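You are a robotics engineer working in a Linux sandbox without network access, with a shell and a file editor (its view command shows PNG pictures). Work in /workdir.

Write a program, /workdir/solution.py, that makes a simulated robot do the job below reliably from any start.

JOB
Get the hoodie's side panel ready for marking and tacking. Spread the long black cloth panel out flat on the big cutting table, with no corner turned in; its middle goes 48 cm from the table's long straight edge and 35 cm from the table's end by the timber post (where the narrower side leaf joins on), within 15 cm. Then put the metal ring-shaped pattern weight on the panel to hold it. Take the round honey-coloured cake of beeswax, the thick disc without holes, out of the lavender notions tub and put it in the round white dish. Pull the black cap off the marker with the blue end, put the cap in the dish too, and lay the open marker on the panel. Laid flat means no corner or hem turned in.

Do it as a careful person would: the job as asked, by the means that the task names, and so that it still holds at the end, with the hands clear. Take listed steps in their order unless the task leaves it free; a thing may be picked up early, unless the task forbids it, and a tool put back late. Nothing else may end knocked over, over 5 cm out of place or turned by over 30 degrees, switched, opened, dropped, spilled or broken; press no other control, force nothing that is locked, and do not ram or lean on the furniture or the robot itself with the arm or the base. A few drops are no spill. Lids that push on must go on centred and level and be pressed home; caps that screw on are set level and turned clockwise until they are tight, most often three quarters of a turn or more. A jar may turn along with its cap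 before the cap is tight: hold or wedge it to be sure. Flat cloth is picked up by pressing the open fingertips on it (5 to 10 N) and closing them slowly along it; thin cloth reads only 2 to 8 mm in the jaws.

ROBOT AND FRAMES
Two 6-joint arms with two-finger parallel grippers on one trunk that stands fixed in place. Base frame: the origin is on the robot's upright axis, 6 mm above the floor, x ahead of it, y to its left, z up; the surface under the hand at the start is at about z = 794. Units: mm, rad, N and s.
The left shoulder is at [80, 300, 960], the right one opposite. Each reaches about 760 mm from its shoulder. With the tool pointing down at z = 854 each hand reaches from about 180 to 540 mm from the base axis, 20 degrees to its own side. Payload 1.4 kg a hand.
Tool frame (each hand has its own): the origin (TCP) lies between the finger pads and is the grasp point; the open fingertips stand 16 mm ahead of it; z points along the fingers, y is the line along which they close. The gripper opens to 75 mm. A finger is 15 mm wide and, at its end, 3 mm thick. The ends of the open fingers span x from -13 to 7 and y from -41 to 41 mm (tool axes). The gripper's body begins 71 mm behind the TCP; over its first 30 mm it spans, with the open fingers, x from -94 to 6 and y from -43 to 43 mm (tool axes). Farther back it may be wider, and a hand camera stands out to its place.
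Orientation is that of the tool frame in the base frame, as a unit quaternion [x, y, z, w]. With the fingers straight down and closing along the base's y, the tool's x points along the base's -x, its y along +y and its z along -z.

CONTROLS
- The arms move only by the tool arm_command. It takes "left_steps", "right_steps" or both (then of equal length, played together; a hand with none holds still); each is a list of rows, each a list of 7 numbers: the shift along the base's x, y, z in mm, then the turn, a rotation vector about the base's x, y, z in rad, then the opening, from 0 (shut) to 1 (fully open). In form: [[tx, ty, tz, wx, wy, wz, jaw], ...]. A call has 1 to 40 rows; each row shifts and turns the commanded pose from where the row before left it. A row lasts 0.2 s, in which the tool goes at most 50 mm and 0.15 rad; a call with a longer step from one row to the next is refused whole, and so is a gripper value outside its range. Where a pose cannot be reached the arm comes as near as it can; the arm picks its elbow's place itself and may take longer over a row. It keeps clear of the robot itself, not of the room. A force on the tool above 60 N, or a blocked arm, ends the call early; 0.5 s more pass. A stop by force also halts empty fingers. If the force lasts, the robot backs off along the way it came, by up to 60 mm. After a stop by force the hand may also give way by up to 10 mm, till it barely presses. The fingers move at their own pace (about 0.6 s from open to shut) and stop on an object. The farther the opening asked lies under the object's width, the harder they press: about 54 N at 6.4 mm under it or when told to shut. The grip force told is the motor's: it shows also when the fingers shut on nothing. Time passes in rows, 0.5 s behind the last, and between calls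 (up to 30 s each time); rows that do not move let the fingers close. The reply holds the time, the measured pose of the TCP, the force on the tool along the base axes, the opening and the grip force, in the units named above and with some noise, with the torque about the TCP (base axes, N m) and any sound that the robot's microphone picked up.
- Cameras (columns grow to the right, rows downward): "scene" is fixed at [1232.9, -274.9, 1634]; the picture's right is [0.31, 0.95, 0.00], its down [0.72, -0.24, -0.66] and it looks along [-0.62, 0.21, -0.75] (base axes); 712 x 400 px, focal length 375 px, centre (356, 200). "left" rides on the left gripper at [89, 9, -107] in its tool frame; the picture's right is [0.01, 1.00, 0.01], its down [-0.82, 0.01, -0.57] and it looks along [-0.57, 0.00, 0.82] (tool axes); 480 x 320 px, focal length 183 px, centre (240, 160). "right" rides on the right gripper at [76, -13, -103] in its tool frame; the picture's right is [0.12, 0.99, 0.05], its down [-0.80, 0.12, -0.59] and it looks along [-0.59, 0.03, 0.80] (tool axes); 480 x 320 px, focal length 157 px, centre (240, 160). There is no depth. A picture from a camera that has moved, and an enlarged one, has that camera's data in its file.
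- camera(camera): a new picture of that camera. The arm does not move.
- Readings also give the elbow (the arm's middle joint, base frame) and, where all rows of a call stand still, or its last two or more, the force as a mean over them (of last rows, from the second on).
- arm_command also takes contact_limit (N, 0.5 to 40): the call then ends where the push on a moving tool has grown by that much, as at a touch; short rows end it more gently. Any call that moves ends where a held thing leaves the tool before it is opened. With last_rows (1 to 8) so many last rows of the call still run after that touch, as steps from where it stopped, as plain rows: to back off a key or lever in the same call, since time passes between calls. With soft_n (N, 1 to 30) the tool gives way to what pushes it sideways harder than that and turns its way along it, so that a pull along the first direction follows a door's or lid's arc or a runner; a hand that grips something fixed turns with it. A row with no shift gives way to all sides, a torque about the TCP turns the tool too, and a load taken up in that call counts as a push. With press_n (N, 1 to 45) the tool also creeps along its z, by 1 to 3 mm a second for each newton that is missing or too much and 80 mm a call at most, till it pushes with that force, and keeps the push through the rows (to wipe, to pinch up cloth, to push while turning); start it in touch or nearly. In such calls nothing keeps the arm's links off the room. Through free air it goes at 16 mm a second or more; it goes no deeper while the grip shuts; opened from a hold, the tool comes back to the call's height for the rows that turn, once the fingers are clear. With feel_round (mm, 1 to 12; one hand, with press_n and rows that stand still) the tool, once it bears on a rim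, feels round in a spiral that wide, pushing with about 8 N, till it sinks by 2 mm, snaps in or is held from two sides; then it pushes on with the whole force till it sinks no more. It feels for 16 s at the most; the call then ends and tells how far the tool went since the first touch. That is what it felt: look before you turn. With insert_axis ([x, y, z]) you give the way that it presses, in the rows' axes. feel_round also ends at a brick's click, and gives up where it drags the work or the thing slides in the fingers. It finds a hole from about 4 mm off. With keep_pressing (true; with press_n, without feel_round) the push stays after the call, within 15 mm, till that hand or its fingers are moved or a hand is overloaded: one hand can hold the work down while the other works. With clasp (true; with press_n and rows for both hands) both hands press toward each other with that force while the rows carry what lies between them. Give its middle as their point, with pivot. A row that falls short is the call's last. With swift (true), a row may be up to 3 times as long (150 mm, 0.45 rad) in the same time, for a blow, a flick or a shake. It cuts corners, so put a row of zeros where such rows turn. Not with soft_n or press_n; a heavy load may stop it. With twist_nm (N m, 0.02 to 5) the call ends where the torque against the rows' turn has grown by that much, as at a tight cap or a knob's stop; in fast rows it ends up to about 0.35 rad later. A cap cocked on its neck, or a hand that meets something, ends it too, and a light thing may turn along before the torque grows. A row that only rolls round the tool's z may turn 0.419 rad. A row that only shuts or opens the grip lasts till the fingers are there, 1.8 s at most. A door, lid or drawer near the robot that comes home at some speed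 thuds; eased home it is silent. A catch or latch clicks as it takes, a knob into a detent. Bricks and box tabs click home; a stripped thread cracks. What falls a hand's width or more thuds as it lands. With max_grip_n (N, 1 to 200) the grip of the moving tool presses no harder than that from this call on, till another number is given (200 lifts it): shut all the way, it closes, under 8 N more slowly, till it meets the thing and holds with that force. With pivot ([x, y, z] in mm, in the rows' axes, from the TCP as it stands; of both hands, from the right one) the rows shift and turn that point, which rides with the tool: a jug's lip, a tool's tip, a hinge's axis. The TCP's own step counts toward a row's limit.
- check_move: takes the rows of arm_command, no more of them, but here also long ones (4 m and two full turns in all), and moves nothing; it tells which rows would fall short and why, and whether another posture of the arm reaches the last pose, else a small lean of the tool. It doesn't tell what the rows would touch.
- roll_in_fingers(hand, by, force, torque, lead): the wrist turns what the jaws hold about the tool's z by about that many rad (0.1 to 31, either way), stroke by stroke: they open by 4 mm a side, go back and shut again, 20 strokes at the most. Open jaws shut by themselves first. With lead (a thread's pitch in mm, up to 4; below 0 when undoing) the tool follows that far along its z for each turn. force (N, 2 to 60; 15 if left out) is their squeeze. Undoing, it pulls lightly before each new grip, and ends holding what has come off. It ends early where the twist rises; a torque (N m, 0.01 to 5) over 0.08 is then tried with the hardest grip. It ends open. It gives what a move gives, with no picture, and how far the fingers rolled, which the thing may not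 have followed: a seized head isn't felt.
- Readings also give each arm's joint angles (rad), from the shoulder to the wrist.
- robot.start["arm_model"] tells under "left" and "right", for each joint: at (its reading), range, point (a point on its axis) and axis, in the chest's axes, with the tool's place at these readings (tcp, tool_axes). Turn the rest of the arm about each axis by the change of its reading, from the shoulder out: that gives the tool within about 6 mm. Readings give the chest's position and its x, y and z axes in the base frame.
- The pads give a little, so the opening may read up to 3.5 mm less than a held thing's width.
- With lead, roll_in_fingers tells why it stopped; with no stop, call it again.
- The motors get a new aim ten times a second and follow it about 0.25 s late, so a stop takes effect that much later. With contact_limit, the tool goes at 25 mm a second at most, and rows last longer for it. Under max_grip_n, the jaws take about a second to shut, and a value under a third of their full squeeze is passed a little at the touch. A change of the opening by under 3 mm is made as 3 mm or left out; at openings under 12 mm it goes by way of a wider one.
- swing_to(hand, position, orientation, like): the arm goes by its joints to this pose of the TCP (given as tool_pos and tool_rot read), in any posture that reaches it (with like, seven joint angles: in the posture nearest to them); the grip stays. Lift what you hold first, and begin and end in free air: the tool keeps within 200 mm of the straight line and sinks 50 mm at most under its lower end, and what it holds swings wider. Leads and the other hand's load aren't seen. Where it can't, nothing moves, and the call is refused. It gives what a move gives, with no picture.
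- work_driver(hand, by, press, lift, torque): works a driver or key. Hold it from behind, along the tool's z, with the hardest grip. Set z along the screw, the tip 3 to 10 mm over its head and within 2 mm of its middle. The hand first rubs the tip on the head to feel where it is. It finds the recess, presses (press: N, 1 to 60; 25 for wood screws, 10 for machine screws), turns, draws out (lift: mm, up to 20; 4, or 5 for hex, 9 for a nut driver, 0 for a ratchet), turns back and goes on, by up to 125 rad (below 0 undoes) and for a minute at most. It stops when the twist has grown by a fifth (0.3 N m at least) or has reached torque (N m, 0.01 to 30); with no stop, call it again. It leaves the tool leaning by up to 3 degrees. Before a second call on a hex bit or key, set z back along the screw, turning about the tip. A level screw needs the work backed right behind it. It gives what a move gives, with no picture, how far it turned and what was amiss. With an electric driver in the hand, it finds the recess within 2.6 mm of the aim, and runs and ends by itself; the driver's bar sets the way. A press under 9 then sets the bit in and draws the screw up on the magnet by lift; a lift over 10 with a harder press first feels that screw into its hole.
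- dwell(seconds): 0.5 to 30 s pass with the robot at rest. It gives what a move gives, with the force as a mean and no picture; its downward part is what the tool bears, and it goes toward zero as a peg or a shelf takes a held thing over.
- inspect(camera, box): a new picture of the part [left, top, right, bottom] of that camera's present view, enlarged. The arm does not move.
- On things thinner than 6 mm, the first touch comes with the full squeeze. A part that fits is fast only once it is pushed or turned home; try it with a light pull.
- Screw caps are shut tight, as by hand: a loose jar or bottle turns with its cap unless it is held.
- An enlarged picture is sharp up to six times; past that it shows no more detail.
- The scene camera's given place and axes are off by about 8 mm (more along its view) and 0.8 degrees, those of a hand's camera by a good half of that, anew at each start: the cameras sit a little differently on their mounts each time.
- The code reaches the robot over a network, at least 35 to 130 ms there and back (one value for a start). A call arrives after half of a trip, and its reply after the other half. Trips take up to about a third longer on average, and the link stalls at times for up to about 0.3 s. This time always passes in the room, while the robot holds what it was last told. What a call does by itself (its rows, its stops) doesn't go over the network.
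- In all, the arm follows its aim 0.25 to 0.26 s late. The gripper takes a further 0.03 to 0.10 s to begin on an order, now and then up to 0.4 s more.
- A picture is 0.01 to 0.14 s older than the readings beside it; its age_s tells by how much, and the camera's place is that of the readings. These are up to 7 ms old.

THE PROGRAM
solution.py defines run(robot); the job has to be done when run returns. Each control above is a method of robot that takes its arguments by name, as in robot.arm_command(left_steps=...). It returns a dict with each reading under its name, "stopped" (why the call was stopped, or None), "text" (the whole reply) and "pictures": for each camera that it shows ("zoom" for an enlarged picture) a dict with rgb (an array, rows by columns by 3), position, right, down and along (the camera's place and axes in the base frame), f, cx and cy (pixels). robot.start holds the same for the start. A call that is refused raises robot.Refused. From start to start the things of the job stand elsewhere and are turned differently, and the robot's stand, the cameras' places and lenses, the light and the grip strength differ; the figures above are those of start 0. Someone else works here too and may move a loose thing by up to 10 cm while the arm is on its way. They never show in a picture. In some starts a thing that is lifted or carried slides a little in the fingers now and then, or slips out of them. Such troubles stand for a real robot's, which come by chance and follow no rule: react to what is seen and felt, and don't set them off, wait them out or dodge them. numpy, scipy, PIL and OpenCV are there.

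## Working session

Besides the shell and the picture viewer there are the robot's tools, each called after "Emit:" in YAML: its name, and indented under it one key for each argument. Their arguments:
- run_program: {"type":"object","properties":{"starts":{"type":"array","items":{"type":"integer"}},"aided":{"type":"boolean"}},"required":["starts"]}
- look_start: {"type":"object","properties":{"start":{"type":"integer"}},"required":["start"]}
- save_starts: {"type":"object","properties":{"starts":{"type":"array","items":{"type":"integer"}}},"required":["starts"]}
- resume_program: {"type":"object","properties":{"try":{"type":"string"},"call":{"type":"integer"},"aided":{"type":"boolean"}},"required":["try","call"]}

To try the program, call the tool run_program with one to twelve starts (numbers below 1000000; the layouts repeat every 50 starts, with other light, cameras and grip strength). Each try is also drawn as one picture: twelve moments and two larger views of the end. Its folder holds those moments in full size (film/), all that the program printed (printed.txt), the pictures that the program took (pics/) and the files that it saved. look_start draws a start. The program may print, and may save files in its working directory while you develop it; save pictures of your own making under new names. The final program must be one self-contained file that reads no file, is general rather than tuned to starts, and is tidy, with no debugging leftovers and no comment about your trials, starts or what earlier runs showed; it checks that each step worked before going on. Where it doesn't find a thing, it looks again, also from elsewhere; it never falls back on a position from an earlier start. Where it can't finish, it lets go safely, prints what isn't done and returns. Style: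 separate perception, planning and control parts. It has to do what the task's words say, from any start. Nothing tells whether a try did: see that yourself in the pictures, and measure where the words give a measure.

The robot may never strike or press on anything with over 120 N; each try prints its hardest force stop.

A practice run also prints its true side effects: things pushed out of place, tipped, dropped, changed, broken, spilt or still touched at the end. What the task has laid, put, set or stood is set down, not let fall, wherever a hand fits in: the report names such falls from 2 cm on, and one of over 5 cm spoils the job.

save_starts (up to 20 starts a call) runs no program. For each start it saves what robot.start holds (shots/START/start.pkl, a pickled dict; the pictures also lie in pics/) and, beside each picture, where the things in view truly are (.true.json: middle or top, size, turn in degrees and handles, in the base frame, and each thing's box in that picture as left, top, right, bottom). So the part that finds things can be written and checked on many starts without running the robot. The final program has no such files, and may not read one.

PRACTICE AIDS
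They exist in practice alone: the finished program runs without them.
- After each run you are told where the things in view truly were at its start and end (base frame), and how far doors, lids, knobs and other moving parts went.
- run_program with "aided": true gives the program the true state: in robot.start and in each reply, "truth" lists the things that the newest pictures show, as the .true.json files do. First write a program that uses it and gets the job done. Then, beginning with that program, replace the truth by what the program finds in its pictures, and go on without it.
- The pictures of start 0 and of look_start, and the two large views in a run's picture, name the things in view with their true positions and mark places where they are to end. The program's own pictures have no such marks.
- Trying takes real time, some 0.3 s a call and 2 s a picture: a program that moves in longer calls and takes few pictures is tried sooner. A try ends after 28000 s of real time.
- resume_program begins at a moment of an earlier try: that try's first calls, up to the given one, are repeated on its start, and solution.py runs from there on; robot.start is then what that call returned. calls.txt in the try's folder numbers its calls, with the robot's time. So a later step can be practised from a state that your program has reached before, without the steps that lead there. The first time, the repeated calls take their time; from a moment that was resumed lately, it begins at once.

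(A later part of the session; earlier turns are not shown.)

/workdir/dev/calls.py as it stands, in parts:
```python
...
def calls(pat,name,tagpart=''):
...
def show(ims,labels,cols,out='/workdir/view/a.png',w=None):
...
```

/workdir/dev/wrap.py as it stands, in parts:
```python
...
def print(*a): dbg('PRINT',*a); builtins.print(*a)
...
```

```bash
cd /workdir/dev; cat > t_183.py <<'E'
from calls import *
ims=[];ls=[]
for n,v,a,T,(tag,r) in calls('032*183','find_panel'):
    ims.append(v.rgb);ls.append(n+' '+tag[:20]); print(n,tag,a,T.get('black side panel'))
show(ims[:6],ls[:6],2,w=712)
E
python3 t_183.py | cut -c1-300
```

```text
032/183:7 scene_view<first_seen<see_panel<get_ready<attempt [794.0] {'name': 'black side panel', 'centre': [484.0, -440.0, 796.0], 'corners': [[654.0, -386.0, 796.0], [317.0, -374.0, 796.0], [312.0, -486.0, 796.0], [649.0, -498.0, 796.0]], 'top_z': 797.0, 'own_corners': [[317.0, -374.0, 796.0], [312
032/183:9 hand_view<lookouts<first_seen<see_panel<get_ready<attempt [794.0] {'name': 'black side panel', 'centre': [484.0, -440.0, 796.0], 'corners': [[654.0, -386.0, 796.0], [317.0, -374.0, 796.0], [312.0, -486.0, 796.0], [649.0, -498.0, 796.0]], 'top_z': 797.0, 'own_corners': [[317.0, -374.0, 796.
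032/183:11 hand_view<lookouts<first_seen<see_panel<get_ready<attempt [794.0] {'name': 'black side panel', 'centre': [484.0, -440.0, 796.0], 'corners': [[654.0, -386.0, 796.0], [317.0, -374.0, 796.0], [312.0, -486.0, 796.0], [649.0, -498.0, 796.0]], 'top_z': 797.0, 'own_corners': [[317.0, -374.0, 796
032/183:13 hand_view<lookouts<first_seen<see_panel<get_ready<attempt [794.0] {'name': 'black side panel', 'centre': [484.0, -440.0, 796.0], 'corners': [[654.0, -386.0, 796.0], [317.0, -374.0, 796.0], [312.0, -486.0, 796.0], [649.0, -498.0, 796.0]], 'top_z': 797.0, 'own_corners': [[317.0, -374.0, 796
032/183:16 hand_view<lookouts<first_seen<see_panel<get_ready<attempt [794.0] {'name': 'black side panel', 'centre': [484.0, -440.0, 796.0], 'corners': [[654.0, -386.0, 796.0], [317.0, -374.0, 796.0], [312.0, -486.0, 796.0], [649.0, -498.0, 796.0]], 'top_z': 797.0, 'own_corners': [[317.0, -374.0, 796
032/183:19 hand_view<lookouts<first_seen<see_panel<get_ready<attempt [794.0] {'name': 'black side panel', 'centre': [484.0, -440.0, 796.0], 'corners': [[654.0, -386.0, 796.0], [317.0, -374.0, 796.0], [312.0, -486.0, 796.0], [649.0, -498.0, 796.0]], 'top_z': 797.0, 'own_corners': [[317.0, -374.0, 796
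032/183:21 hand_view<lookouts<first_seen<see_panel<get_ready<attempt [794.0] {'name': 'black side panel', 'centre': [484.0, -440.0, 796.0], 'corners': [[654.0, -386.0, 796.0], [317.0, -374.0, 796.0], [312.0, -486.0, 796.0], [649.0, -498.0, 796.0]], 'top_z': 797.0, 'own_corners': [[317.0, -374.0, 796
032/183:24 hand_view<lookouts<first_seen<see_panel<get_ready<attempt [794.0] {'name': 'black side panel', 'centre': [484.0, -440.0, 796.0], 'corners': [[654.0, -386.0, 796.0], [317.0, -374.0, 796.0], [312.0, -486.0, 796.0], [649.0, -498.0, 796.0]], 'top_z': 797.0, 'own_corners': [[317.0, -374.0, 796
032/183:27 hand_view<lookouts<first_seen<see_panel<get_ready<attempt [794.0] {'name': 'black side panel', 'centre': [484.0, -440.0, 796.0], 'corners': [[654.0, -386.0, 796.0], [317.0, -374.0, 796.0], [312.0, -486.0, 796.0], [649.0, -498.0, 796.0]], 'top_z': 797.0, 'own_corners': [[317.0, -374.0, 796
032/183:34 scene_view<first_seen<see_panel<get_ready<attempt [794.0] {'name': 'black side panel', 'centre': [484.0, -440.0, 796.0], 'corners': [[654.0, -386.0, 796.0], [317.0, -374.0, 796.0], [312.0, -486.0, 796.0], [649.0, -498.0, 796.0]], 'top_z': 797.0, 'own_corners': [[317.0, -374.0, 796.0], [31
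032/183:36 hand_view<lookouts<first_seen<see_panel<get_ready<attempt [794.0] {'name': 'black side panel', 'centre': [484.0, -440.0, 796.0], 'corners': [[654.0, -386.0, 796.0], [317.0, -374.0, 796.0], [312.0, -486.0, 796.0], [649.0, -498.0, 796.0]], 'top_z': 797.0, 'own_corners': [[317.0, -374.0, 796
032/183:38 hand_view<lookouts<first_seen<see_panel<get_ready<attempt [794.0] {'name': 'black side panel', 'centre': [484.0, -440.0, 796.0], 'corners': [[654.0, -386.0, 796.0], [317.0, -374.0, 796.0], [312.0, -486.0, 796.0], [649.0, -498.0, 796.0]], 'top_z': 797.0, 'own_corners': [[317.0, -374.0, 796
032/183:40 hand_view<lookouts<first_seen<see_panel<get_ready<attempt [794.0] {'name': 'black side panel', 'centre': [484.0, -440.0, 796.0], 'corners': [[654.0, -386.0, 796.0], [317.0, -374.0, 796.0], [312.0, -486.0, 796.0], [649.0, -498.0, 796.0]], 'top_z': 797.0, 'own_corners': [[317.0, -374.0, 796
032/183:43 hand_view<lookouts<first_seen<see_panel<get_ready<attempt [794.0] {'name': 'black side panel', 'centre': [484.0, -440.0, 796.0], 'corners': [[654.0, -386.0, 796.0], [317.0, -374.0, 796.0], [312.0, -486.0, 796.0], [649.0, -498.0, 796.0]], 'top_z': 797.0, 'own_corners': [[317.0, -374.0, 796
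032/183:46 hand_view<lookouts<first_seen<see_panel<get_ready<attempt [794.0] {'name': 'black side panel', 'centre': [484.0, -440.0, 796.0], 'corners': [[654.0, -386.0, 796.0], [317.0, -374.0, 796.0], [312.0, -486.0, 796.0], [649.0, -498.0, 796.0]], 'top_z': 797.0, 'own_corners': [[317.0, -374.0, 796
032/183:48 hand_view<lookouts<first_seen<see_panel<get_ready<attempt [794.0] {'name': 'black side panel', 'centre': [484.0, -440.0, 796.0], 'corners': [[654.0, -386.0, 796.0], [317.0, -374.0, 796.0], [312.0, -486.0, 796.0], [649.0, -498.0, 796.0]], 'top_z': 797.0, 'own_corners': [[317.0, -374.0, 796
032/183:51 hand_view<lookouts<first_seen<see_panel<get_ready<attempt [794.0] {'name': 'black side panel', 'centre': [484.0, -440.0, 796.0], 'corners': [[654.0, -386.0, 796.0], [317.0, -374.0, 796.0], [312.0, -486.0, 796.0], [649.0, -498.0, 796.0]], 'top_z': 797.0, 'own_corners': [[317.0, -374.0, 796
032/183:54 hand_view<lookouts<first_seen<see_panel<get_ready<attempt [794.0] {'name': 'black side panel', 'centre': [484.0, -440.0, 796.0], 'corners': [[654.0, -386.0, 796.0], [317.0, -374.0, 796.0], [312.0, -486.0, 796.0], [649.0, -498.0, 796.0]], 'top_z': 797.0, 'own_corners': [[317.0, -374.0, 796
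032/183:61 scene_view<first_seen<see_panel<get_ready<attempt [794.0] {'name': 'black side panel', 'centre': [484.0, -440.0, 796.0], 'corners': [[654.0, -386.0, 796.0], [317.0, -374.0, 796.0], [312.0, -486.0, 796.0], [649.0, -498.0, 796.0]], 'top_z': 797.0, 'own_corners': [[317.0, -374.0, 796.0], [31
032/183:63 hand_view<lookouts<first_seen<see_panel<get_ready<attempt [794.0] {'name': 'black side panel', 'centre': [484.0, -440.0, 796.0], 'corners': [[654.0, -386.0, 796.0], [317.0, -374.0, 796.0], [312.0, -486.0, 796.0], [649.0, -498.0, 796.0]], 'top_z': 797.0, 'own_corners': [[317.0, -374.0, 796
032/183:65 hand_view<lookouts<first_seen<see_panel<get_ready<attempt [794.0] {'name': 'black side panel', 'centre': [484.0, -440.0, 796.0], 'corners': [[654.0, -386.0, 796.0], [317.0, -374.0, 796.0], [312.0, -486.0, 796.0], [649.0, -498.0, 796.0]], 'top_z': 797.0, 'own_corners': [[317.0, -374.0, 796
032/183:67 hand_view<lookouts<first_seen<see_panel<get_ready<attempt [794.0] {'name': 'black side panel', 'centre': [484.0, -440.0, 796.0], 'corners': [[654.0, -386.0, 796.0], [317.0, -374.0, 796.0], [312.0, -486.0, 796.0], [649.0, -498.0, 796.0]], 'top_z': 797.0, 'own_corners': [[317.0, -374.0, 796
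032/183:70 hand_view<lookouts<first_seen<see_panel<get_ready<attempt [794.0] {'name': 'black side panel', 'centre': [484.0, -440.0, 796.0], 'corners': [[654.0, -386.0, 796.0], [317.0, -374.0, 796.0], [312.0, -486.0, 796.0], [649.0, -498.0, 796.0]], 'top_z': 797.0, 'own_corners': [[317.0, -374.0, 796
032/183:73 hand_view<lookouts<first_seen<see_panel<get_ready<attempt [794.0] {'name': 'black side panel', 'centre': [484.0, -440.0, 796.0], 'corners': [[654.0, -386.0, 796.0], [317.0, -374.0, 796.0], [312.0, -486.0, 796.0], [649.0, -498.0, 796.0]], 'top_z': 797.0, 'own_corners': [[317.0, -374.0, 796
032/183:75 hand_view<lookouts<first_seen<see_panel<get_ready<attempt [794.0] {'name': 'black side panel', 'centre': [484.0, -440.0, 796.0], 'corners': [[654.0, -386.0, 796.0], [317.0, -374.0, 796.0], [312.0, -486.0, 796.0], [649.0, -498.0, 796.0]], 'top_z': 797.0, 'own_corners': [[317.0, -374.0, 796
032/183:78 hand_view<lookouts<first_seen<see_panel<get_ready<attempt [794.0] {'name': 'black side panel', 'centre': [484.0, -440.0, 796.0], 'corners': [[654.0, -386.0, 796.0], [317.0, -374.0, 796.0], [312.0, -486.0, 796.0], [649.0, -498.0, 796.0]], 'top_z': 797.0, 'own_corners': [[317.0, -374.0, 796
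032/183:81 hand_view<lookouts<first_seen<see_panel<get_ready<attempt [794.0] {'name': 'black side panel', 'centre': [484.0, -440.0, 796.0], 'corners': [[654.0, -386.0, 796.0], [317.0, -374.0, 796.0], [312.0, -486.0, 796.0], [649.0, -498.0, 796.0]], 'top_z': 797.0, 'own_corners': [[317.0, -374.0, 796
032/183:88 scene_view<first_seen<see_panel<get_ready<attempt [794.0] {'name': 'black side panel', 'centre': [484.0, -440.0, 796.0], 'corners': [[654.0, -386.0, 796.0], [317.0, -374.0, 796.0], [312.0, -486.0, 796.0], [649.0, -498.0, 796.0]], 'top_z': 797.0, 'own_corners': [[317.0, -374.0, 796.0], [31
032/183:90 hand_view<lookouts<first_seen<see_panel<get_ready<attempt [794.0] {'name': 'black side panel', 'centre': [484.0, -440.0, 796.0], 'corners': [[654.0, -386.0, 796.0], [317.0, -374.0, 796.0], [312.0, -486.0, 796.0], [649.0, -498.0, 796.0]], 'top_z': 797.0, 'own_corners': [[317.0, -374.0, 796
032/183:92 hand_view<lookouts<first_seen<see_panel<get_ready<attempt [794.0] {'name': 'black side panel', 'centre': [484.0, -440.0, 796.0], 'corners': [[654.0, -386.0, 796.0], [317.0, -374.0, 796.0], [312.0, -486.0, 796.0], [649.0, -498.0, 796.0]], 'top_z': 797.0, 'own_corners': [[317.0, -374.0, 796
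032/183:94 hand_view<lookouts<first_seen<see_panel<get_ready<attempt [794.0] {'name': 'black side panel', 'centre': [484.0, -440.0, 796.0], 'corners': [[654.0, -386.0, 796.0], [317.0, -374.0, 796.0], [312.0, -486.0, 796.0], [649.0, -498.0, 796.0]], 'top_z': 797.0, 'own_corners': [[317.0, -374.0, 796
032/183:97 hand_view<lookouts<first_seen<see_panel<get_ready<attempt [794.0] {'name': 'black side panel', 'centre': [484.0, -440.0, 796.0], 'corners': [[654.0, -386.0, 796.0], [317.0, -374.0, 796.0], [312.0, -486.0, 796.0], [649.0, -498.0, 796.0]], 'top_z': 797.0, 'own_corners': [[317.0, -374.0, 796
032/183:100 hand_view<lookouts<first_seen<see_panel<get_ready<attempt [794.0] {'name': 'black side panel', 'centre': [484.0, -440.0, 796.0], 'corners': [[654.0, -386.0, 796.0], [317.0, -374.0, 796.0], [312.0, -486.0, 796.0], [649.0, -498.0, 796.0]], 'top_z': 797.0, 'own_corners': [[317.0, -374.0, 79
032/183:102 hand_view<lookouts<first_seen<see_panel<get_ready<attempt [794.0] {'name': 'black side panel', 'centre': [484.0, -440.0, 796.0], 'corners': [[654.0, -386.0, 796.0], [317.0, -374.0, 796.0], [312.0, -486.0, 796.0], [649.0, -498.0, 796.0]], 'top_z': 797.0, 'own_corners': [[317.0, -374.0, 79
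032/183:105 hand_view<lookouts<first_seen<see_panel<get_ready<attempt [794.0] {'name': 'black side panel', 'centre': [484.0, -440.0, 796.0], 'corners': [[654.0, -386.0, 796.0], [317.0, -374.0, 796.0], [312.0, -486.0, 796.0], [649.0, -498.0, 796.0]], 'top_z': 797.0, 'own_corners': [[317.0, -374.0, 79
032/183:108 hand_view<lookouts<first_seen<see_panel<get_ready<attempt [794.0] {'name': 'black side panel', 'centre': [484.0, -440.0, 796.0], 'corners': [[654.0, -386.0, 796.0], [317.0, -374.0, 796.0], [312.0, -486.0, 796.0], [649.0, -498.0, 796.0]], 'top_z': 797.0, 'own_corners': [[317.0, -374.0, 79
032/183:115 scene_view<first_seen<see_panel<get_ready<attempt [794.0] {'name': 'black side panel', 'centre': [484.0, -440.0, 796.0], 'corners': [[654.0, -386.0, 796.0], [317.0, -374.0, 796.0], [312.0, -486.0, 796.0], [649.0, -498.0, 796.0]], 'top_z': 797.0, 'own_corners': [[317.0, -374.0, 796.0], [3
032/183:117 hand_view<lookouts<first_seen<see_panel<get_ready<attempt [794.0] {'name': 'black side panel', 'centre': [484.0, -440.0, 796.0], 'corners': [[654.0, -386.0, 796.0], [317.0, -374.0, 796.0], [312.0, -486.0, 796.0], [649.0, -498.0, 796.0]], 'top_z': 797.0, 'own_corners': [[317.0, -374.0, 79
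032/183:119 hand_view<lookouts<first_seen<see_panel<get_ready<attempt [794.0] {'name': 'black side panel', 'centre': [484.0, -440.0, 796.0], 'corners': [[654.0, -386.0, 796.0], [317.0, -374.0, 796.0], [312.0, -486.0, 796.0], [649.0, -498.0, 796.0]], 'top_z': 797.0, 'own_corners': [[317.0, -374.0, 79
032/183:121 hand_view<lookouts<first_seen<see_panel<get_ready<attempt [794.0] {'name': 'black side panel', 'centre': [484.0, -440.0, 796.0], 'corners': [[654.0, -386.0, 796.0], [317.0, -374.0, 796.0], [312.0, -486.0, 796.0], [649.0, -498.0, 796.0]], 'top_z': 797.0, 'own_corners': [[317.0, -374.0, 79
032/183:124 hand_view<lookouts<first_seen<see_panel<get_ready<attempt [794.0] {'name': 'black side panel', 'centre': [484.0, -440.0, 796.0], 'corners': [[654.0, -386.0, 796.0], [317.0, -374.0, 796.0], [312.0, -486.0, 796.0], [649.0, -498.0, 796.0]], 'top_z': 797.0, 'own_corners': [[317.0, -374.0, 79
032/183:127 hand_view<lookouts<first_seen<see_panel<get_ready<attempt [794.0] {'name': 'black side panel', 'centre': [484.0, -440.0, 796.0], 'corners': [[654.0, -386.0, 796.0], [317.0, -374.0, 796.0], [312.0, -486.0, 796.0], [649.0, -498.0, 796.0]], 'top_z': 797.0, 'own_corners': [[317.0, -374.0, 79
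032/183:129 hand_view<lookouts<first_seen<see_panel<get_ready<attempt [794.0] {'name': 'black side panel', 'centre': [484.0, -440.0, 796.0], 'corners': [[654.0, -386.0, 796.0], [317.0, -374.0, 796.0], [312.0, -486.0, 796.0], [649.0, -498.0, 796.0]], 'top_z': 797.0, 'own_corners': [[317.0, -374.0, 79
032/183:132 hand_view<lookouts<first_seen<see_panel<get_ready<attempt [794.0] {'name': 'black side panel', 'centre': [484.0, -440.0, 796.0], 'corners': [[654.0, -386.0, 796.0], [317.0, -374.0, 796.0], [312.0, -486.0, 796.0], [649.0, -498.0, 796.0]], 'top_z': 797.0, 'own_corners': [[317.0, -374.0, 79
032/183:135 hand_view<lookouts<first_seen<see_panel<get_ready<attempt [794.0] {'name': 'black side panel', 'centre': [484.0, -440.0, 796.0], 'corners': [[654.0, -386.0, 796.0], [317.0, -374.0, 796.0], [312.0, -486.0, 796.0], [649.0, -498.0, 796.0]], 'top_z': 797.0, 'own_corners': [[317.0, -374.0, 79
```

View /workdir/view/a.png

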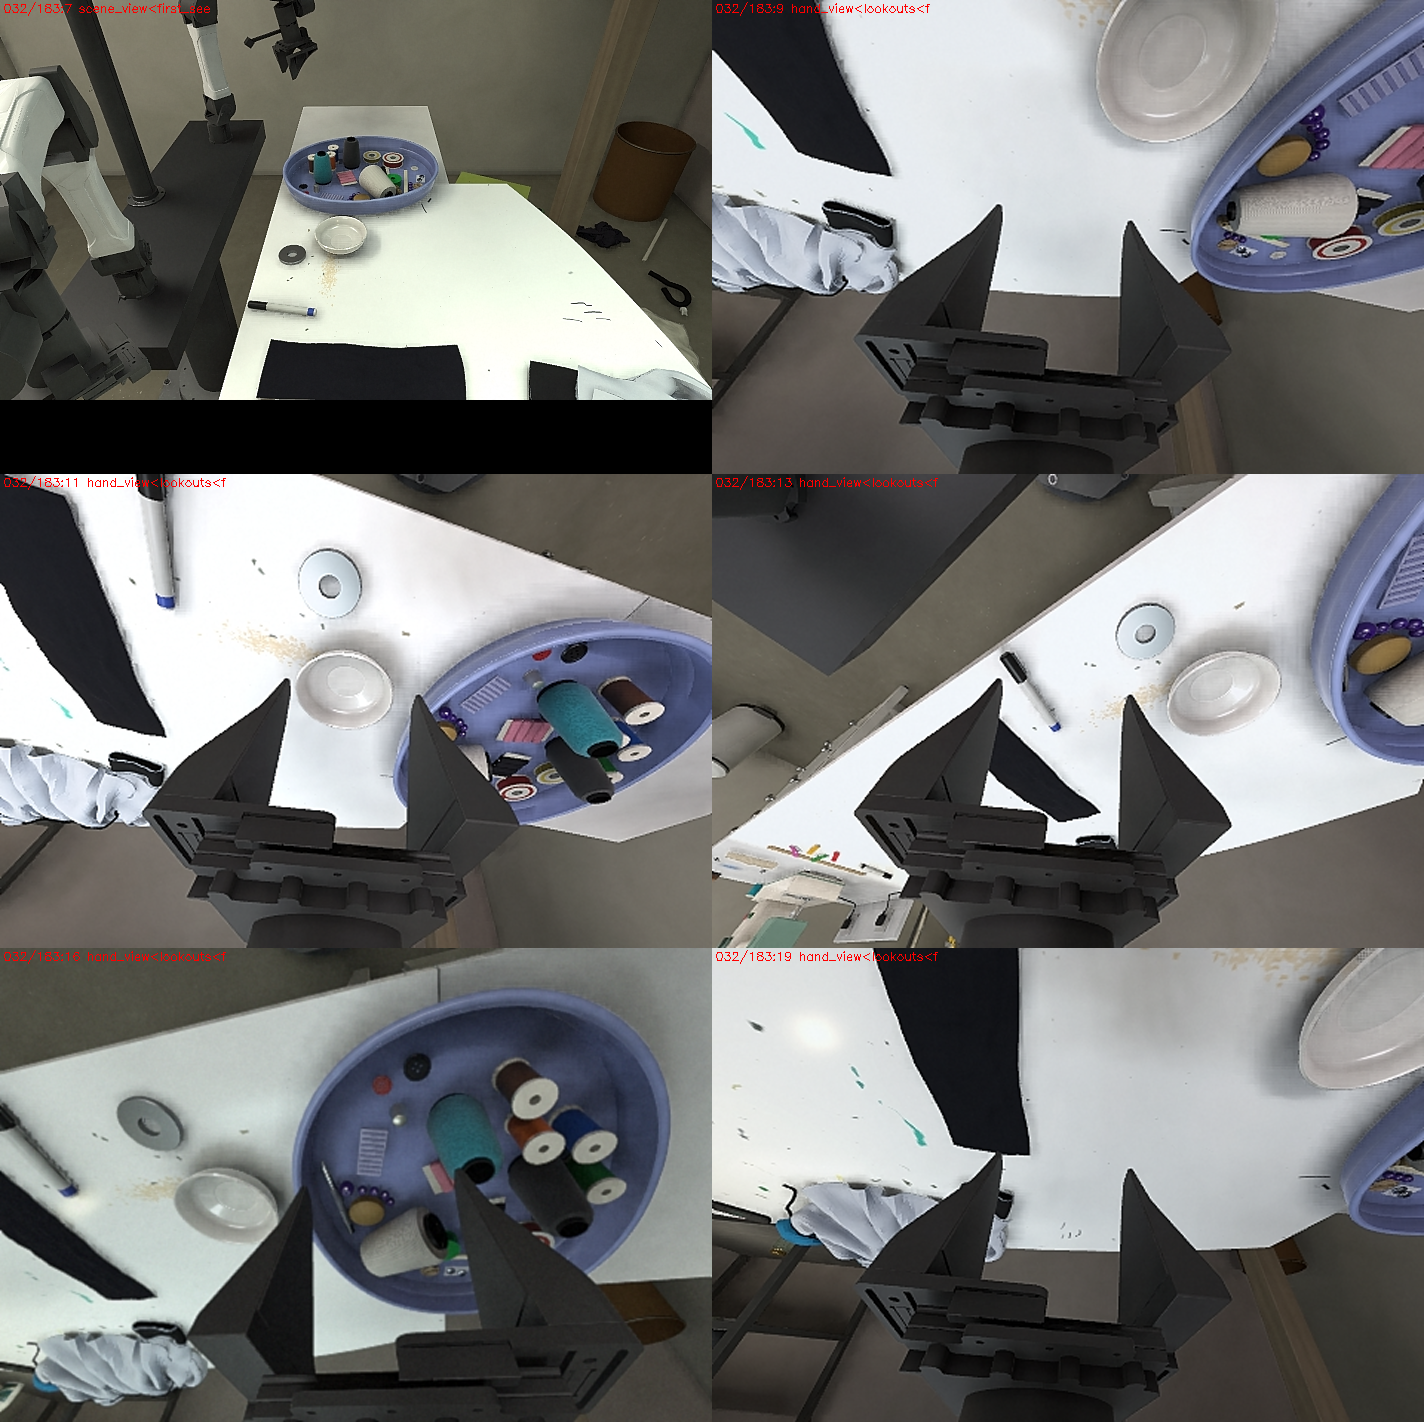

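```bash
cd /workdir; cat src/60_job.py
```

```text
# ======================================================================================
# The job
# ======================================================================================

class Kind(NamedTuple):
    """One of the things of the job: how it is found, its shape, and how it is gripped."""
    name: str
    find: Callable
    top: float                            # height over the table at which it is sighted
    radius: float                         # half its width between the fingers
    ends: tuple = None                    # of a long thing, along its axis from where it is sighted
    plan_grasp: Callable = None
    opening: float = MAX_OPENING
    grip_force: float = 50.0
    look_heights: tuple = (80, 50)        # from which a hand looks at it on the way down

    def spine(self, sighting):
        """Points along the thing's middle line."""
        if self.ends is None:
            return np.array([sighting.pos])
        return sighting.pos + np.outer(np.linspace(*self.ends, 7), sighting.axis)


DISH = Kind("dish", find_dish, DISH_HEIGHT, DISH_RADIUS)
RING = Kind("ring weight", find_ring, RING_HEIGHT, RING_RADIUS, None, plan_ring_grasp,
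            look_heights=(80, 45, 22))
WAX = Kind("beeswax", find_wax, TUB_FLOOR + WAX_HEIGHT, WAX_RADIUS, None, plan_wax_grasp,
           WAX_OPENING, 25.0)
MARKER = Kind("marker", find_marker, BAND_HEIGHT, MARKER_RADIUS,
              (-BAND_TO_END, MARKER_LENGTH - BAND_TO_END), plan_any_marker_grasp, MARKER_OPENING, 55.0)
CAP = Kind("cap", find_cap, CAP_RADIUS, CAP_RADIUS, (-15, 15), plan_cap_grasp, MARKER_OPENING, 45.0)

PARKING = {"left": Pose(np.array([250.0, 480, 1000]), attitude(30 * DEG, 10 * DEG)),
           "right": Pose(np.array([170.0, -600, 1000]), attitude(-40 * DEG, 10 * DEG))}
WAITING = Pose(np.array([470.0, -540, 0]), attitude(-25 * DEG, 15 * DEG))     # with a load
# Places from which the hands overlook the work area: hand, x, y, heading and tilt in degrees.
LOOKOUTS = (("right", 310, -300, 0, 3), ("right", 330, -110, 10, 5), ("right", 310, -480, 0, 3),
            ("right", 500, -330, 0, 15), ("right", 490, -170, 10, 15), ("left", 330, 90, -5, 5),
            ("left", 330, 250, 0, 3), ("right", 260, -200, -40, 0))
ATTEMPTS = 5


class Bench:
    """What is known of the work area, and the ways to look at it."""

    def __init__(self, rig):
        self.rig = rig
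        self.table_z = TABLE_Z
        self.edge = self.panel = self.tub = None
        self.other_cloth = []
        self.things = {}

    def obstacles(self, *without):
        """The table's edge and all that is known to stand on the table, but for these kinds."""
        z = self.table_z
        found = [Obstacle(outline, 0, z + 10) for outline in self.other_cloth]
        if self.edge:
            found.append(beyond(self.edge))
        if self.tub is not None:
            found.append(Obstacle(self.tub, 0, z + (TUB_HEIGHT if WAX in without else 100)))
        return found + [self.obstacle(kind) for kind in self.things if kind not in without]

    def obstacle(self, kind):
        return Obstacle(kind.spine(self.things[kind]), kind.radius, self.table_z + kind.top + 4)

    def travel(self, arm, pose, *without):
        """Takes a hand to a pose, or as near as it reaches, over whatever is in the way."""
        pose = need(arm.chain.within_reach(pose), f"the {arm.name} hand cannot reach there")
        pace = 25.0 if arm.load else 45.0
        if norm(pose.pos - arm.pose.pos) < 60 and norm(turn_of(pose.rot @ arm.pose.rot.T)) < 0.3:
            arm.move(pose, pace)
        else:
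            arm.play(plan_route(arm.chain, arm.aim, pose, arm.body(), self.obstacles(*without),
                                self.table_z, pace))

    def park(self, *arms):
        """Takes hands out of the way. With a load, the right one stays low over the table."""
        for arm in arms or self.rig.arms:
            waits = arm.load and arm is self.rig.right
            pose = WAITING.raised_to(self.table_z + 45) if waits else PARKING[arm.name]
            if norm(arm.aim.pos - pose.pos) > 40:
                self.travel(arm, pose)

    def note(self, kind, view, near=None):
        """Looks for a thing in a view, and remembers where it is if it is there."""
        if kind is not WAX and self.tub is not None:
            view = replace(view, hidden=view.hidden.copy())
            view.hide([0.88 * self.tub + 0.12 * self.tub.mean(axis=0)], 0)
        thing = kind.find(view, self.table_z + kind.top, near)
        if not thing or beyond(self.edge).aside(thing.pos) < -10:
            return None
        self.things[kind] = thing
        return thing

    def glance(self, kind):
        """Looks for a thing with the scene camera: where it was, then all over the table."""
        known = self.things.get(kind)
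        middle = np.array([420.0, self.tub[:, 1].min() - 190, self.table_z])
        return (known and self.note(kind, self.rig.scene_view(known.pos, 130), known.pos)
                or self.note(kind, self.rig.scene_view(middle, 250)))

    def lookouts(self, near):
        """Views from the free hands, from one place after another, the nearest first."""
        def distance(lookout):
            return norm(near[:2] - [100, 0] - lookout[1:3])

        for name, x, y, yaw, tilt in sorted(LOOKOUTS, key=distance):
            arm = getattr(self.rig, name)
            if not arm.load:
                self.park(self.rig.other(arm))
                self.travel(arm, Pose(np.array([x, y, self.table_z + 165]),
                                      attitude(*degrees(yaw, tilt))))
                yield self.rig.hand_view(arm)

    def search(self, kind, near):
        """Finds a thing anywhere in the work area with the hands' cameras."""
        self.things.pop(kind, None)
        for view in self.lookouts(near):
            if self.note(kind, view, near) or self.note(kind, view):
                return self.things[kind]
        self.park()
        return need(self.glance(kind) or self.note(kind, self.rig.scene_view()),
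                    f"the {kind.name} is nowhere to be seen")

    def locate(self, kind):
        """Where a thing is now."""
        known = self.things.get(kind)
        usual = self.tub.mean(axis=0) - [0, 80, 0] if kind is WAX else WORK_MIDDLE
        return self.glance(kind) or self.search(kind, known.pos if known else usual)

    def recall(self, kind):
        """Where a thing was last seen."""
        return self.things.get(kind) or self.locate(kind)

    def first_seen(self, find, near, name):
        """What a finder sees with the scene camera, or else with a hand's camera."""
        self.park()
        for view in itertools.chain([self.rig.scene_view()], self.lookouts(near)):
            found = find(view, self.table_z)
            if found is not None:
                return found, view
        raise Trouble(f"the {name} is nowhere to be seen")

    def see_panel(self):
        near = self.panel.middle if self.panel else WORK_MIDDLE
        self.panel, view = self.first_seen(find_panel, near, "panel")
        self.other_cloth = find_other_cloth(view, self.panel)
        return self.panel

    def see_furniture(self):
        self.tub, _ = self.first_seen(find_tub, WORK_MIDDLE, "tub")
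        self.edge, _ = self.first_seen(find_long_edge, WORK_MIDDLE, "table's long edge")

    def see_table_end(self):
        """A point on the table's end, from the scene camera or else from the left hand."""
        arm, end = self.rig.left, find_table_end(self.rig.scene_view(), self.edge)
        for y in (150, 50, 250):
            if end is None:
                self.travel(arm, Pose(np.array([580, y, self.table_z + 200]), attitude(0, 38 * DEG)))
                end = find_table_end(self.rig.hand_view(arm), self.edge)
        need(end is not None, "the table's end is not to be seen")
        return end

    def calibrate(self, arm, bare):
        """Finds how a hand's camera sits, from its fingertips against a bare part of the table."""
        toward = flat(bare - arm.chain.foot)
        tilt = np.arctan2(norm(toward) - 470, 150) - 33 * DEG
        arm.jaw, views = MAX_OPENING, []
        for yaw in yaw_of(toward) + degrees(4, -4, 12, -12, -24):
            if arm.camera_shift is None:
                self.park(self.rig.other(arm))
                place = at_height(arm.chain.foot + 470 * heading(yaw), self.table_z + 160)
                self.travel(arm, Pose(place, attitude(yaw, tilt)))
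                pos, rot = arm.pose
                views.append(self.rig.hand_view(arm).moved(pos, rot.T, -pos))
                arm.camera_shift = find_camera_shift(views, arm.opening)

    def align_scene_camera(self):
        """Shifts the scene camera so that it sees the panel where the right hand does."""
        arm, panel = self.rig.right, self.panel
        for back in (130, 170, 90):
            self.travel(arm, Pose(panel.middle - back * heading(panel.yaw) + 100 * UP,
                                  attitude(panel.yaw)))
            by_hand = match_panel(self.rig.hand_view(arm), panel)
            by_scene = match_panel(self.rig.scene_view(), panel)
            if by_hand and by_scene:
                shift = flat(by_hand.middle - by_scene.middle)
                self.rig.scene_shift += shift
                return shift
        raise Trouble("the right hand does not see the panel")

    def felt_table(self, arm):
        """Takes the table's height from fingertips that stand on it."""
        rise = arm.pose.carry(TIP_CORNER)[2] - self.table_z
        self.table_z += rise
        self.edge.point[2] += rise
        self.rig.scene_shift[2] += rise


class Handler:
    """Takes things up and sets them down."""

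    def __init__(self, rig, bench):
        self.rig, self.bench = rig, bench
        self.made_room = False

    def close_in(self, arm, kind, plan_grasp, felt_top=None):
        """Lowers a hand over a thing look by look, anew if it has moved; returns the grasp."""
        bench = self.bench

        def grasp_of(thing):
            return need(plan_grasp(arm.chain, thing, bench.obstacles(kind)),
                        f"the {kind.name} is out of the {arm.name} hand's reach", OutOfReach)

        for _ in range(4):
            bench.park(self.rig.other(arm))
            thing = bench.things[kind]
            grasp = grasp_of(thing)
            for height in kind.look_heights:
                stand_off = 20 * backward(grasp) if kind is WAX else 0
                bench.travel(arm, grasp.shifted(height * UP + stand_off))
                view = self.rig.hand_view(arm)
                seen = bench.note(kind, view, thing.pos)
                if not seen:
                    bench.search(kind, thing.pos)
                    break
                if felt_top:
                    seen.pos = view.on_plane(view.project(seen.pos),
                                             np.clip(seen.pos[2], felt_top - 2.5, felt_top + 1.5))
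                if norm(flat(seen.pos - thing.pos)) > 30:
                    break
                grasp = grasp.shifted(seen.pos - thing.pos) if seen.axis is None else grasp_of(seen)
                thing = seen
            else:
                return grasp
        raise Trouble(f"the {kind.name} was not seen twice in the same place")

    def make_room(self, arm, grasp):
        """Makes room for the fingers on both sides of the wax, where it is hemmed in in the tub.

        With the fingertips on its top it is slid away from the wall and most of the way back. Its
        upright side moves small things along without upsetting them. Returns the top's height.
        """
        side = grasp.rot[:, 1] * np.sign((self.bench.tub.mean(axis=0) - grasp.pos) @ grasp.rot[:, 1])
        arm.open_to(13)
        need(arm.touch_down(grasp.shifted(WAX_HEIGHT * UP), 8, 12), "the fingers felt no beeswax")
        arm.push([arm.pose], -5 * UP)
        top = arm.pose.carry(TIP_CORNER)[2]
        arm.shove(25 * side)
        arm.shove(-24 * side)
        arm.lift_off(25)
        arm.open_to(WAX_OPENING)
        self.made_room = True
        return top

    def take(self, arm, kind, plan_grasp):
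        """Grips a thing where it lies, and lifts it."""
        if arm.load:
            self.put_aside(arm)
        arm.jaw = kind.opening
        grasp = self.close_in(arm, kind, plan_grasp)
        if kind is WAX and Obstacle(self.bench.tub).aside(grasp.pos) < 0 and not self.made_room:
            grasp = self.close_in(arm, kind, plan_grasp, self.make_room(arm, grasp))
        tilt = tilt_of(grasp.rot)
        if kind is RING:
            grasp = levelled(grasp, self.bench.things[kind])
        touched = arm.touch_down(grasp, kind.top + 4, 15)
        if kind is WAX:
            arm.open_to(2 * kind.radius + 2)          # slip in between it and its neighbours
            arm.sink(Pose(at_height(arm.pose.pos, grasp.pos[2]), grasp.rot), 10)
        elif touched and arm is self.rig.right and abs(arm.pose.pos[2] - grasp.pos[2]) < 12:
            self.bench.felt_table(arm)
        arm.ease()
        arm.grip(Load(kind, grasp.local(kind.spine(self.bench.things[kind])), tilt))
        del self.bench.things[kind]
        arm.lift_off(14 if kind is WAX else 25)
        if kind is WAX:
            for back, up in ((12, 35), (20, 65)):
                arm.move(grasp.shifted(back * backward(grasp) + up * UP))

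    def take_with_any(self, arms, kind, plan_grasp):
        """Takes a thing with the first of these hands that reaches it; returns that hand or None."""
        for arm in arms:
            self.bench.park()
            if plan_grasp(arm.chain, self.bench.locate(kind), self.bench.obstacles(kind)):
                with suppress(OutOfReach):
                    self.take(arm, kind, plan_grasp)
                    return arm
        return None

    def fetch(self, kind, arms, plan_grasp=None):
        """Gets a thing into one of these hands; if it lies awkwardly, it is moved first."""
        for arm in self.rig.arms:
            if arm.holds(kind) and arm in arms:
                return arm
            if arm.holds(kind):
                self.put_aside(arm)
        for _ in range(3):
            arm = self.take_with_any(arms, kind, plan_grasp or kind.plan_grasp)
            if arm:
                return arm
            self.put_aside(need(self.take_with_any(self.rig.arms[::-1], kind, kind.plan_grasp),
                                f"the {kind.name} is out of reach"))
        raise Trouble(f"the {kind.name} cannot be brought to hand")

    def set_down(self, arm, pose, late=25):
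        """Lowers what a hand holds until it bears, at most `late` below the pose, and lets go."""
        kind, spine, _ = arm.load
        if arm.touch_down(pose, 10, late):
            arm.ease()
        points = arm.pose.carry(spine)
        arm.open_to(arm.opening + 10)
        axis = kind.ends and unit(flat(points[-1] - points[0]))
        self.bench.things[kind] = Sighting(points[0] - (kind.ends[0] * axis if kind.ends else 0), axis)
        arm.lift_off(45)

    def put_aside(self, arm, keep_clear=None):
        """Sets what a hand holds down on a bare spot of the table."""
        bench, (kind, spine, tilt) = self.bench, arm.load
        keep_clear = bench.panel.outline if keep_clear is None else keep_clear
        obstacles = bench.obstacles() + [Obstacle(keep_clear, 0, bench.table_z)]
        spot = need(plan_spare_spot(arm.chain, spine, tilt, self.rig.right.chain, bench.table_z,
                                    obstacles), f"there is no bare spot for the {kind.name}")
        bench.park(self.rig.other(arm))
        bench.travel(arm, spot.shifted(35 * UP))
        self.set_down(arm, spot)
        bench.park(arm)

    def put_on_panel(self, arm, plan_spot):
        """Sets what a hand holds down on the panel, following the panel if that is moved."""
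        bench = self.bench
        for _ in range(3):
            middle = at_height(bench.panel.middle, bench.table_z + 2)
            panel = bench.panel.moved(middle, bench.panel.yaw)
            spot = need(plan_spot(panel), f"the panel has no spot for the {arm.load.kind.name}")
            bench.travel(arm, spot.shifted(35 * UP))
            now = match_panel(self.rig.scene_view(), panel)
            if not now or norm(now.middle - panel.middle) < 12:
                break
            bench.panel = now
        self.set_down(arm, spot)

    def put_in_dish(self, arm, plan_spot, late):
        """Sets what a hand holds down in the dish, as the hand's own camera sees the dish."""
        bench = self.bench
        for _ in range(4):
            dish = bench.recall(DISH)
            spot = need(plan_spot(dish), f"the {arm.name} hand cannot reach into the dish")
            bench.travel(arm, spot.shifted(65 * UP), arm.load.kind)
            view = self.rig.hand_view(arm)
            seen = fit_dish(view, dish.pos) or bench.note(DISH, view, dish.pos) or bench.locate(DISH)
            bench.things[DISH] = seen
            if norm(flat(seen.pos - dish.pos)) < 25:
                self.set_down(arm, spot.shifted(seen.pos - dish.pos), late)
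                return
        raise Trouble("the dish was not seen twice in the same place")


class Job:
    """The steps of the job. Each one starts from the state of things and can be tried again."""

    def __init__(self, robot):
        self.rig = Rig(robot)
        self.left, self.right = self.rig.arms
        self.bench = Bench(self.rig)
        self.handler = Handler(self.rig, self.bench)
        self.goal = self.spread = None
        self.uncapped = False

    def steps(self):
        """Each step's name, what does it, and what tells that it is done."""
        return (("spreading the panel", self.spread_panel, self.panel_is_spread),
                ("weighting the panel", self.weight_panel, lambda: self.is_on_panel(RING)),
                ("putting the beeswax in the dish", self.move_wax,
                 lambda: self.is_in_dish(WAX, honey_mask)),
                ("pulling the cap off", self.pull_cap, lambda: self.uncapped),
                ("putting the cap in the dish", self.move_cap, lambda: self.is_in_dish(CAP, cap_mask)),
                ("laying the marker on the panel", self.lay_marker,
                 lambda: self.is_on_panel(MARKER)))

    def get_ready(self):
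        bench = self.bench
        for arm in self.rig.arms:
            arm.jaw = MAX_OPENING
            arm.line(arm.aim.raised_to(960))
        bench.see_furniture()
        bench.see_panel()
        end = bench.see_table_end()
        for arm in self.rig.arms:
            bench.calibrate(arm, bench.edge.goal(end))
        end += bench.align_scene_camera()
        bench.see_furniture()
        self.spread, self.goal = bench.see_panel(), bench.edge.goal(end)

    # ---- Checks

    def panel_miss(self):
        return norm(flat(self.bench.panel.middle - self.goal))

    def things_within(self, outlines):
        """The kinds of things that were last seen within any of these outlines, or touching."""
        areas = [Obstacle(outline) for outline in outlines]
        return [kind for kind, thing in self.bench.things.items()
                if kind is not DISH and room_beside(kind.spine(thing), areas) < kind.radius + 3]

    def panel_is_flat(self):
        """Whether its hem reaches as far as it should; things that lie on it may hide a corner."""
        panel = self.bench.panel
        slack = 30 if self.things_within([panel.outline]) else 8
        dbg('flat', panel.shortfall(self.spread).max(), panel.area / self.spread.area, 'miss', self.panel_miss(), 'goal', self.goal)
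        return panel.shortfall(self.spread).max() < slack and panel.area > 0.85 * self.spread.area

    def panel_is_spread(self):
        self.bench.see_panel()
        return self.panel_is_flat() and self.panel_miss() < GOAL_TOLERANCE - 8

    def is_laid(self, kind):
        """Whether no hand holds a thing; if so, the hands are taken out of the view."""
        held = any(arm.holds(kind) for arm in self.rig.arms)
        if not held:
            self.bench.park()
        return not held

    def is_on_panel(self, kind):
        if not self.is_laid(kind):
            return False
        points = kind.spine(self.bench.locate(kind))
        outside = Obstacle(self.bench.see_panel().outline).aside(points)
        dbg('on panel', kind.name, outside)
        return np.median(outside) < -15 and outside.max() < 20

    def is_in_dish(self, kind, mask_of):
        if not self.is_laid(kind):
            return False
        bench = self.bench
        dish = bench.locate(DISH).pos
        bench.things[kind] = (find_in_dish(self.rig.scene_view(dish, 130), dish, mask_of)
                              or bench.locate(kind))
        dbg('in dish', kind.name, bench.things[kind].pos - dish)
        return norm(flat(bench.things[kind].pos - dish)) < 0.75 * DISH_RADIUS

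    # ---- The panel

    def spread_panel(self):
        """Draws the panel most of the way, smooths it if need be, and pushes it the rest."""
        self.bench.see_panel()
        if self.panel_miss() > GOAL_TOLERANCE + SLIDE_LEAD:
            self.slide(SLIDE_LEAD)
        for _ in range(2):
            if not self.panel_is_flat():
                self.drag(plan_smoothing(self.right.chain, self.bench.panel, self.spread))
        if self.panel_miss() > GOAL_TOLERANCE - 40:
            self.slide(0.0)

    def slide(self, ahead):
        bench = self.bench
        for kind in (RING, DISH, MARKER):
            bench.locate(kind)
        self.drag(plan_slide(self.right.chain, bench.see_panel(), self.goal, ahead, bench.obstacles()))

    def drag(self, way):
        """Clears the panel's way, presses the open fingertips on it and takes it along."""
        bench, arm, panel = self.bench, self.right, self.bench.panel
        need(way, "the hand cannot take the panel where it belongs")
        hems = [pose.carry(way[0].local(panel.outline)) for pose in way]
        if arm.load:
            self.handler.put_aside(arm, np.vstack(hems))
        for kind in self.things_within(hems):
            self.handler.put_aside(self.handler.fetch(kind, [arm]), np.vstack(hems))
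        arm.jaw = SLIDE_OPENING
        bench.park(self.left)
        bench.travel(arm, way[0].shifted(50 * UP))
        now = match_panel(self.rig.scene_view(), panel)
        need(now and norm(now.middle - panel.middle) < 20, "the panel is no longer where it was")
        need(arm.touch_down(way[0], 22, 35), "the fingers felt no table under the panel")
        bench.felt_table(arm)
        way = [pose.shifted((arm.pose.pos[2] - way[0].pos[2]) * UP) for pose in way]
        arm.push(way[:1], -7 * UP)
        arm.push(way[1:], -7 * UP + 1.5 * unit(flat(way[-1].pos - way[0].pos)))
        arm.lift_off(45)
        bench.see_panel()

    def weight_panel(self):
        arm = self.handler.fetch(RING, [self.right])
        self.handler.put_on_panel(arm, lambda panel: plan_ring_spot(
            arm.chain, panel, arm.load.tilt, self.bench.obstacles()))

    # ---- The wax

    def reaching_dish(self, arms, tilt):
        """Those of the hands that reach into the dish."""
        dish = self.bench.recall(DISH).pos
        return [arm for arm in arms
                if plan_wax_spot(arm.chain, dish - 20 * UP, tilt, [])]

    def move_wax(self):
        """Sets the wax on the dish's floor, a little to one side to leave room for the cap."""
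        def plan_spot(dish):
            away = unit(flat(dish.pos - self.left.chain.foot))
            return plan_wax_spot(arm.chain, dish.pos + 5 * away - (DISH_HEIGHT - DISH_FLOOR) * UP,
                                 arm.load.tilt, self.bench.obstacles(WAX, DISH))

        arm = self.handler.fetch(WAX, self.reaching_dish([self.right, self.left], WAX_TILT))
        self.handler.put_in_dish(arm, plan_spot, 25)

    # ---- The marker

    def pull_cap(self):
        holder, puller = self.right, self.left
        if holder.holds(MARKER):
            self.handler.put_aside(holder)            # to take a fresh hold
        self.handler.fetch(MARKER, [holder], plan_marker_grasp)
        self.bench.travel(holder, Meeting.barrel)
        holder.settle(Meeting.barrel, 3)
        self.grip_cap()
        start = puller.pose
        self.uncapped = need(self.rig.pull_apart(puller, holder, Meeting.to_tip),
                             "the cap does not come off")
        puller.line(start.shifted(25 * Meeting.to_tip))

    def grip_cap(self):
        """Finds the held marker's cap from several sides, and grips it."""
        arm, views = self.left, []
        arm.jaw = CAP_OPENING
        lookouts = [Pose.putting(arm.camera, place, Meeting.looking)
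                    for place in Meeting.camera_places]
        self.bench.travel(arm, lookouts[0].shifted([-30, 60, 0]))
        for lookout in lookouts:
            arm.move(lookout, 20)
            views.append(self.rig.hand_view(arm, mask_other=False))
        cap = need(find_held_cap(views, Meeting.grip, Meeting.possible_axes()),
                   "the cap is not to be seen on the held marker")
        grasp = Meeting.cap.shifted(cap.pos - Meeting.place)
        before = grasp.shifted(grasp.rot @ [-25, 0, -28])
        arm.move(before.shifted(35 * UP), 20)
        arm.move(before)
        arm.settle(grasp)
        swivel = angle_about(Meeting.hinge, Meeting.to_tip, cap.axis)
        if abs(swivel) > 15 * DEG:                    # steer it back
            arm.open_to(2 * CAP_RADIUS + 10)
            straight = turn(-swivel * Meeting.hinge) @ cap.axis
            arm.settle(grasp.shifted(GRIP_TO_CAP * (straight - cap.axis)))
        arm.grip(self.load_of_puller(CAP, 0.0))

    @staticmethod
    def load_of_puller(kind, behind_cap):
        sighting = Sighting(Meeting.place - behind_cap * Meeting.to_tip, Meeting.to_tip)
        return Load(kind, Meeting.cap.local(kind.spine(sighting)), CAP_TILT - 10 * DEG)

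    def move_cap(self):
        bench = self.bench
        need(self.uncapped, "the cap is still on the marker")
        bench.park(self.right)
        wax, dish = bench.things.get(WAX), bench.things.get(DISH)
        wax_offset = wax.pos - dish.pos if wax and dish else 0
        arm = self.handler.fetch(CAP, self.reaching_dish([self.left, self.right], CAP_TILT))
        self.handler.put_in_dish(arm, lambda dish: plan_cap_spot(
            arm.chain, dish.pos, dish.pos + wax_offset, arm.load.spine,
            bench.obstacles(WAX, DISH)), -2)

    def lay_marker(self):
        need(self.uncapped, "the cap is still on the marker")
        arm = self.handler.fetch(MARKER, [self.right], plan_marker_grasp)
        self.bench.park(self.left)
        self.handler.put_on_panel(arm, lambda panel: plan_marker_spot(
            arm.chain, panel, self.bench.obstacles()))

    # ---- When something goes wrong

    def attempt(self, name, do, done, check_first=False):
        """Does a step until it is seen to be done; tells whether it is."""
        for tried in range(ATTEMPTS):
            try:
                if (tried or check_first) and done():
                    return True
                do()
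                if done():
                    return True
                print(f"{name}: not right yet")
            except Trouble as trouble:
                print(f"{name}: {trouble}")
                self.get_clear()
        return False

    def get_clear(self):
        """After a trouble: parts the hands if both are at the marker, and lifts them clear."""
        self.uncapped |= self.rig.heard_pop
        with suppress(Trouble):
            self.rig.rest()
        if self.left.holds(CAP) and not self.right.holds(MARKER) and not self.uncapped:
            self.left.load = self.load_of_puller(MARKER, BAND_TO_GRIP + GRIP_TO_CAP)
        with suppress(Trouble):
            if self.right.holds(MARKER) and not self.uncapped:
                for arm in self.rig.arms:
                    arm.line(arm.pose, 12)
                if norm(self.left.pose.pos - Meeting.place) < 80:
                    self.left.open_to(CAP_OPENING)
                    self.left.line(self.left.pose.shifted(self.left.pose.rot @ [-35, 0, -45]))
        for arm in self.rig.arms:
            with suppress(Trouble):
                if arm.pose.pos[2] < self.bench.table_z + 50:
                    arm.lift_off(50)

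    def finish(self):
        """Sets down whatever is still held, and takes the hands clear."""
        for arm in self.rig.arms:
            with suppress(Trouble):
                if arm.load:
                    self.handler.put_aside(arm)
                self.bench.park(arm)


def run(robot):
    job = Job(robot)
    steps, done = job.steps(), []
    if job.attempt("measuring out the panel's place", job.get_ready, lambda: job.goal is not None):
        done = [step for step in steps if job.attempt(*step)]
        done = [step for step in done if job.attempt(*step, check_first=True)]
    job.finish()
    if len(done) < len(steps):
        print("Not done: " + ", ".join(step[0] for step in steps if step not in done))
```

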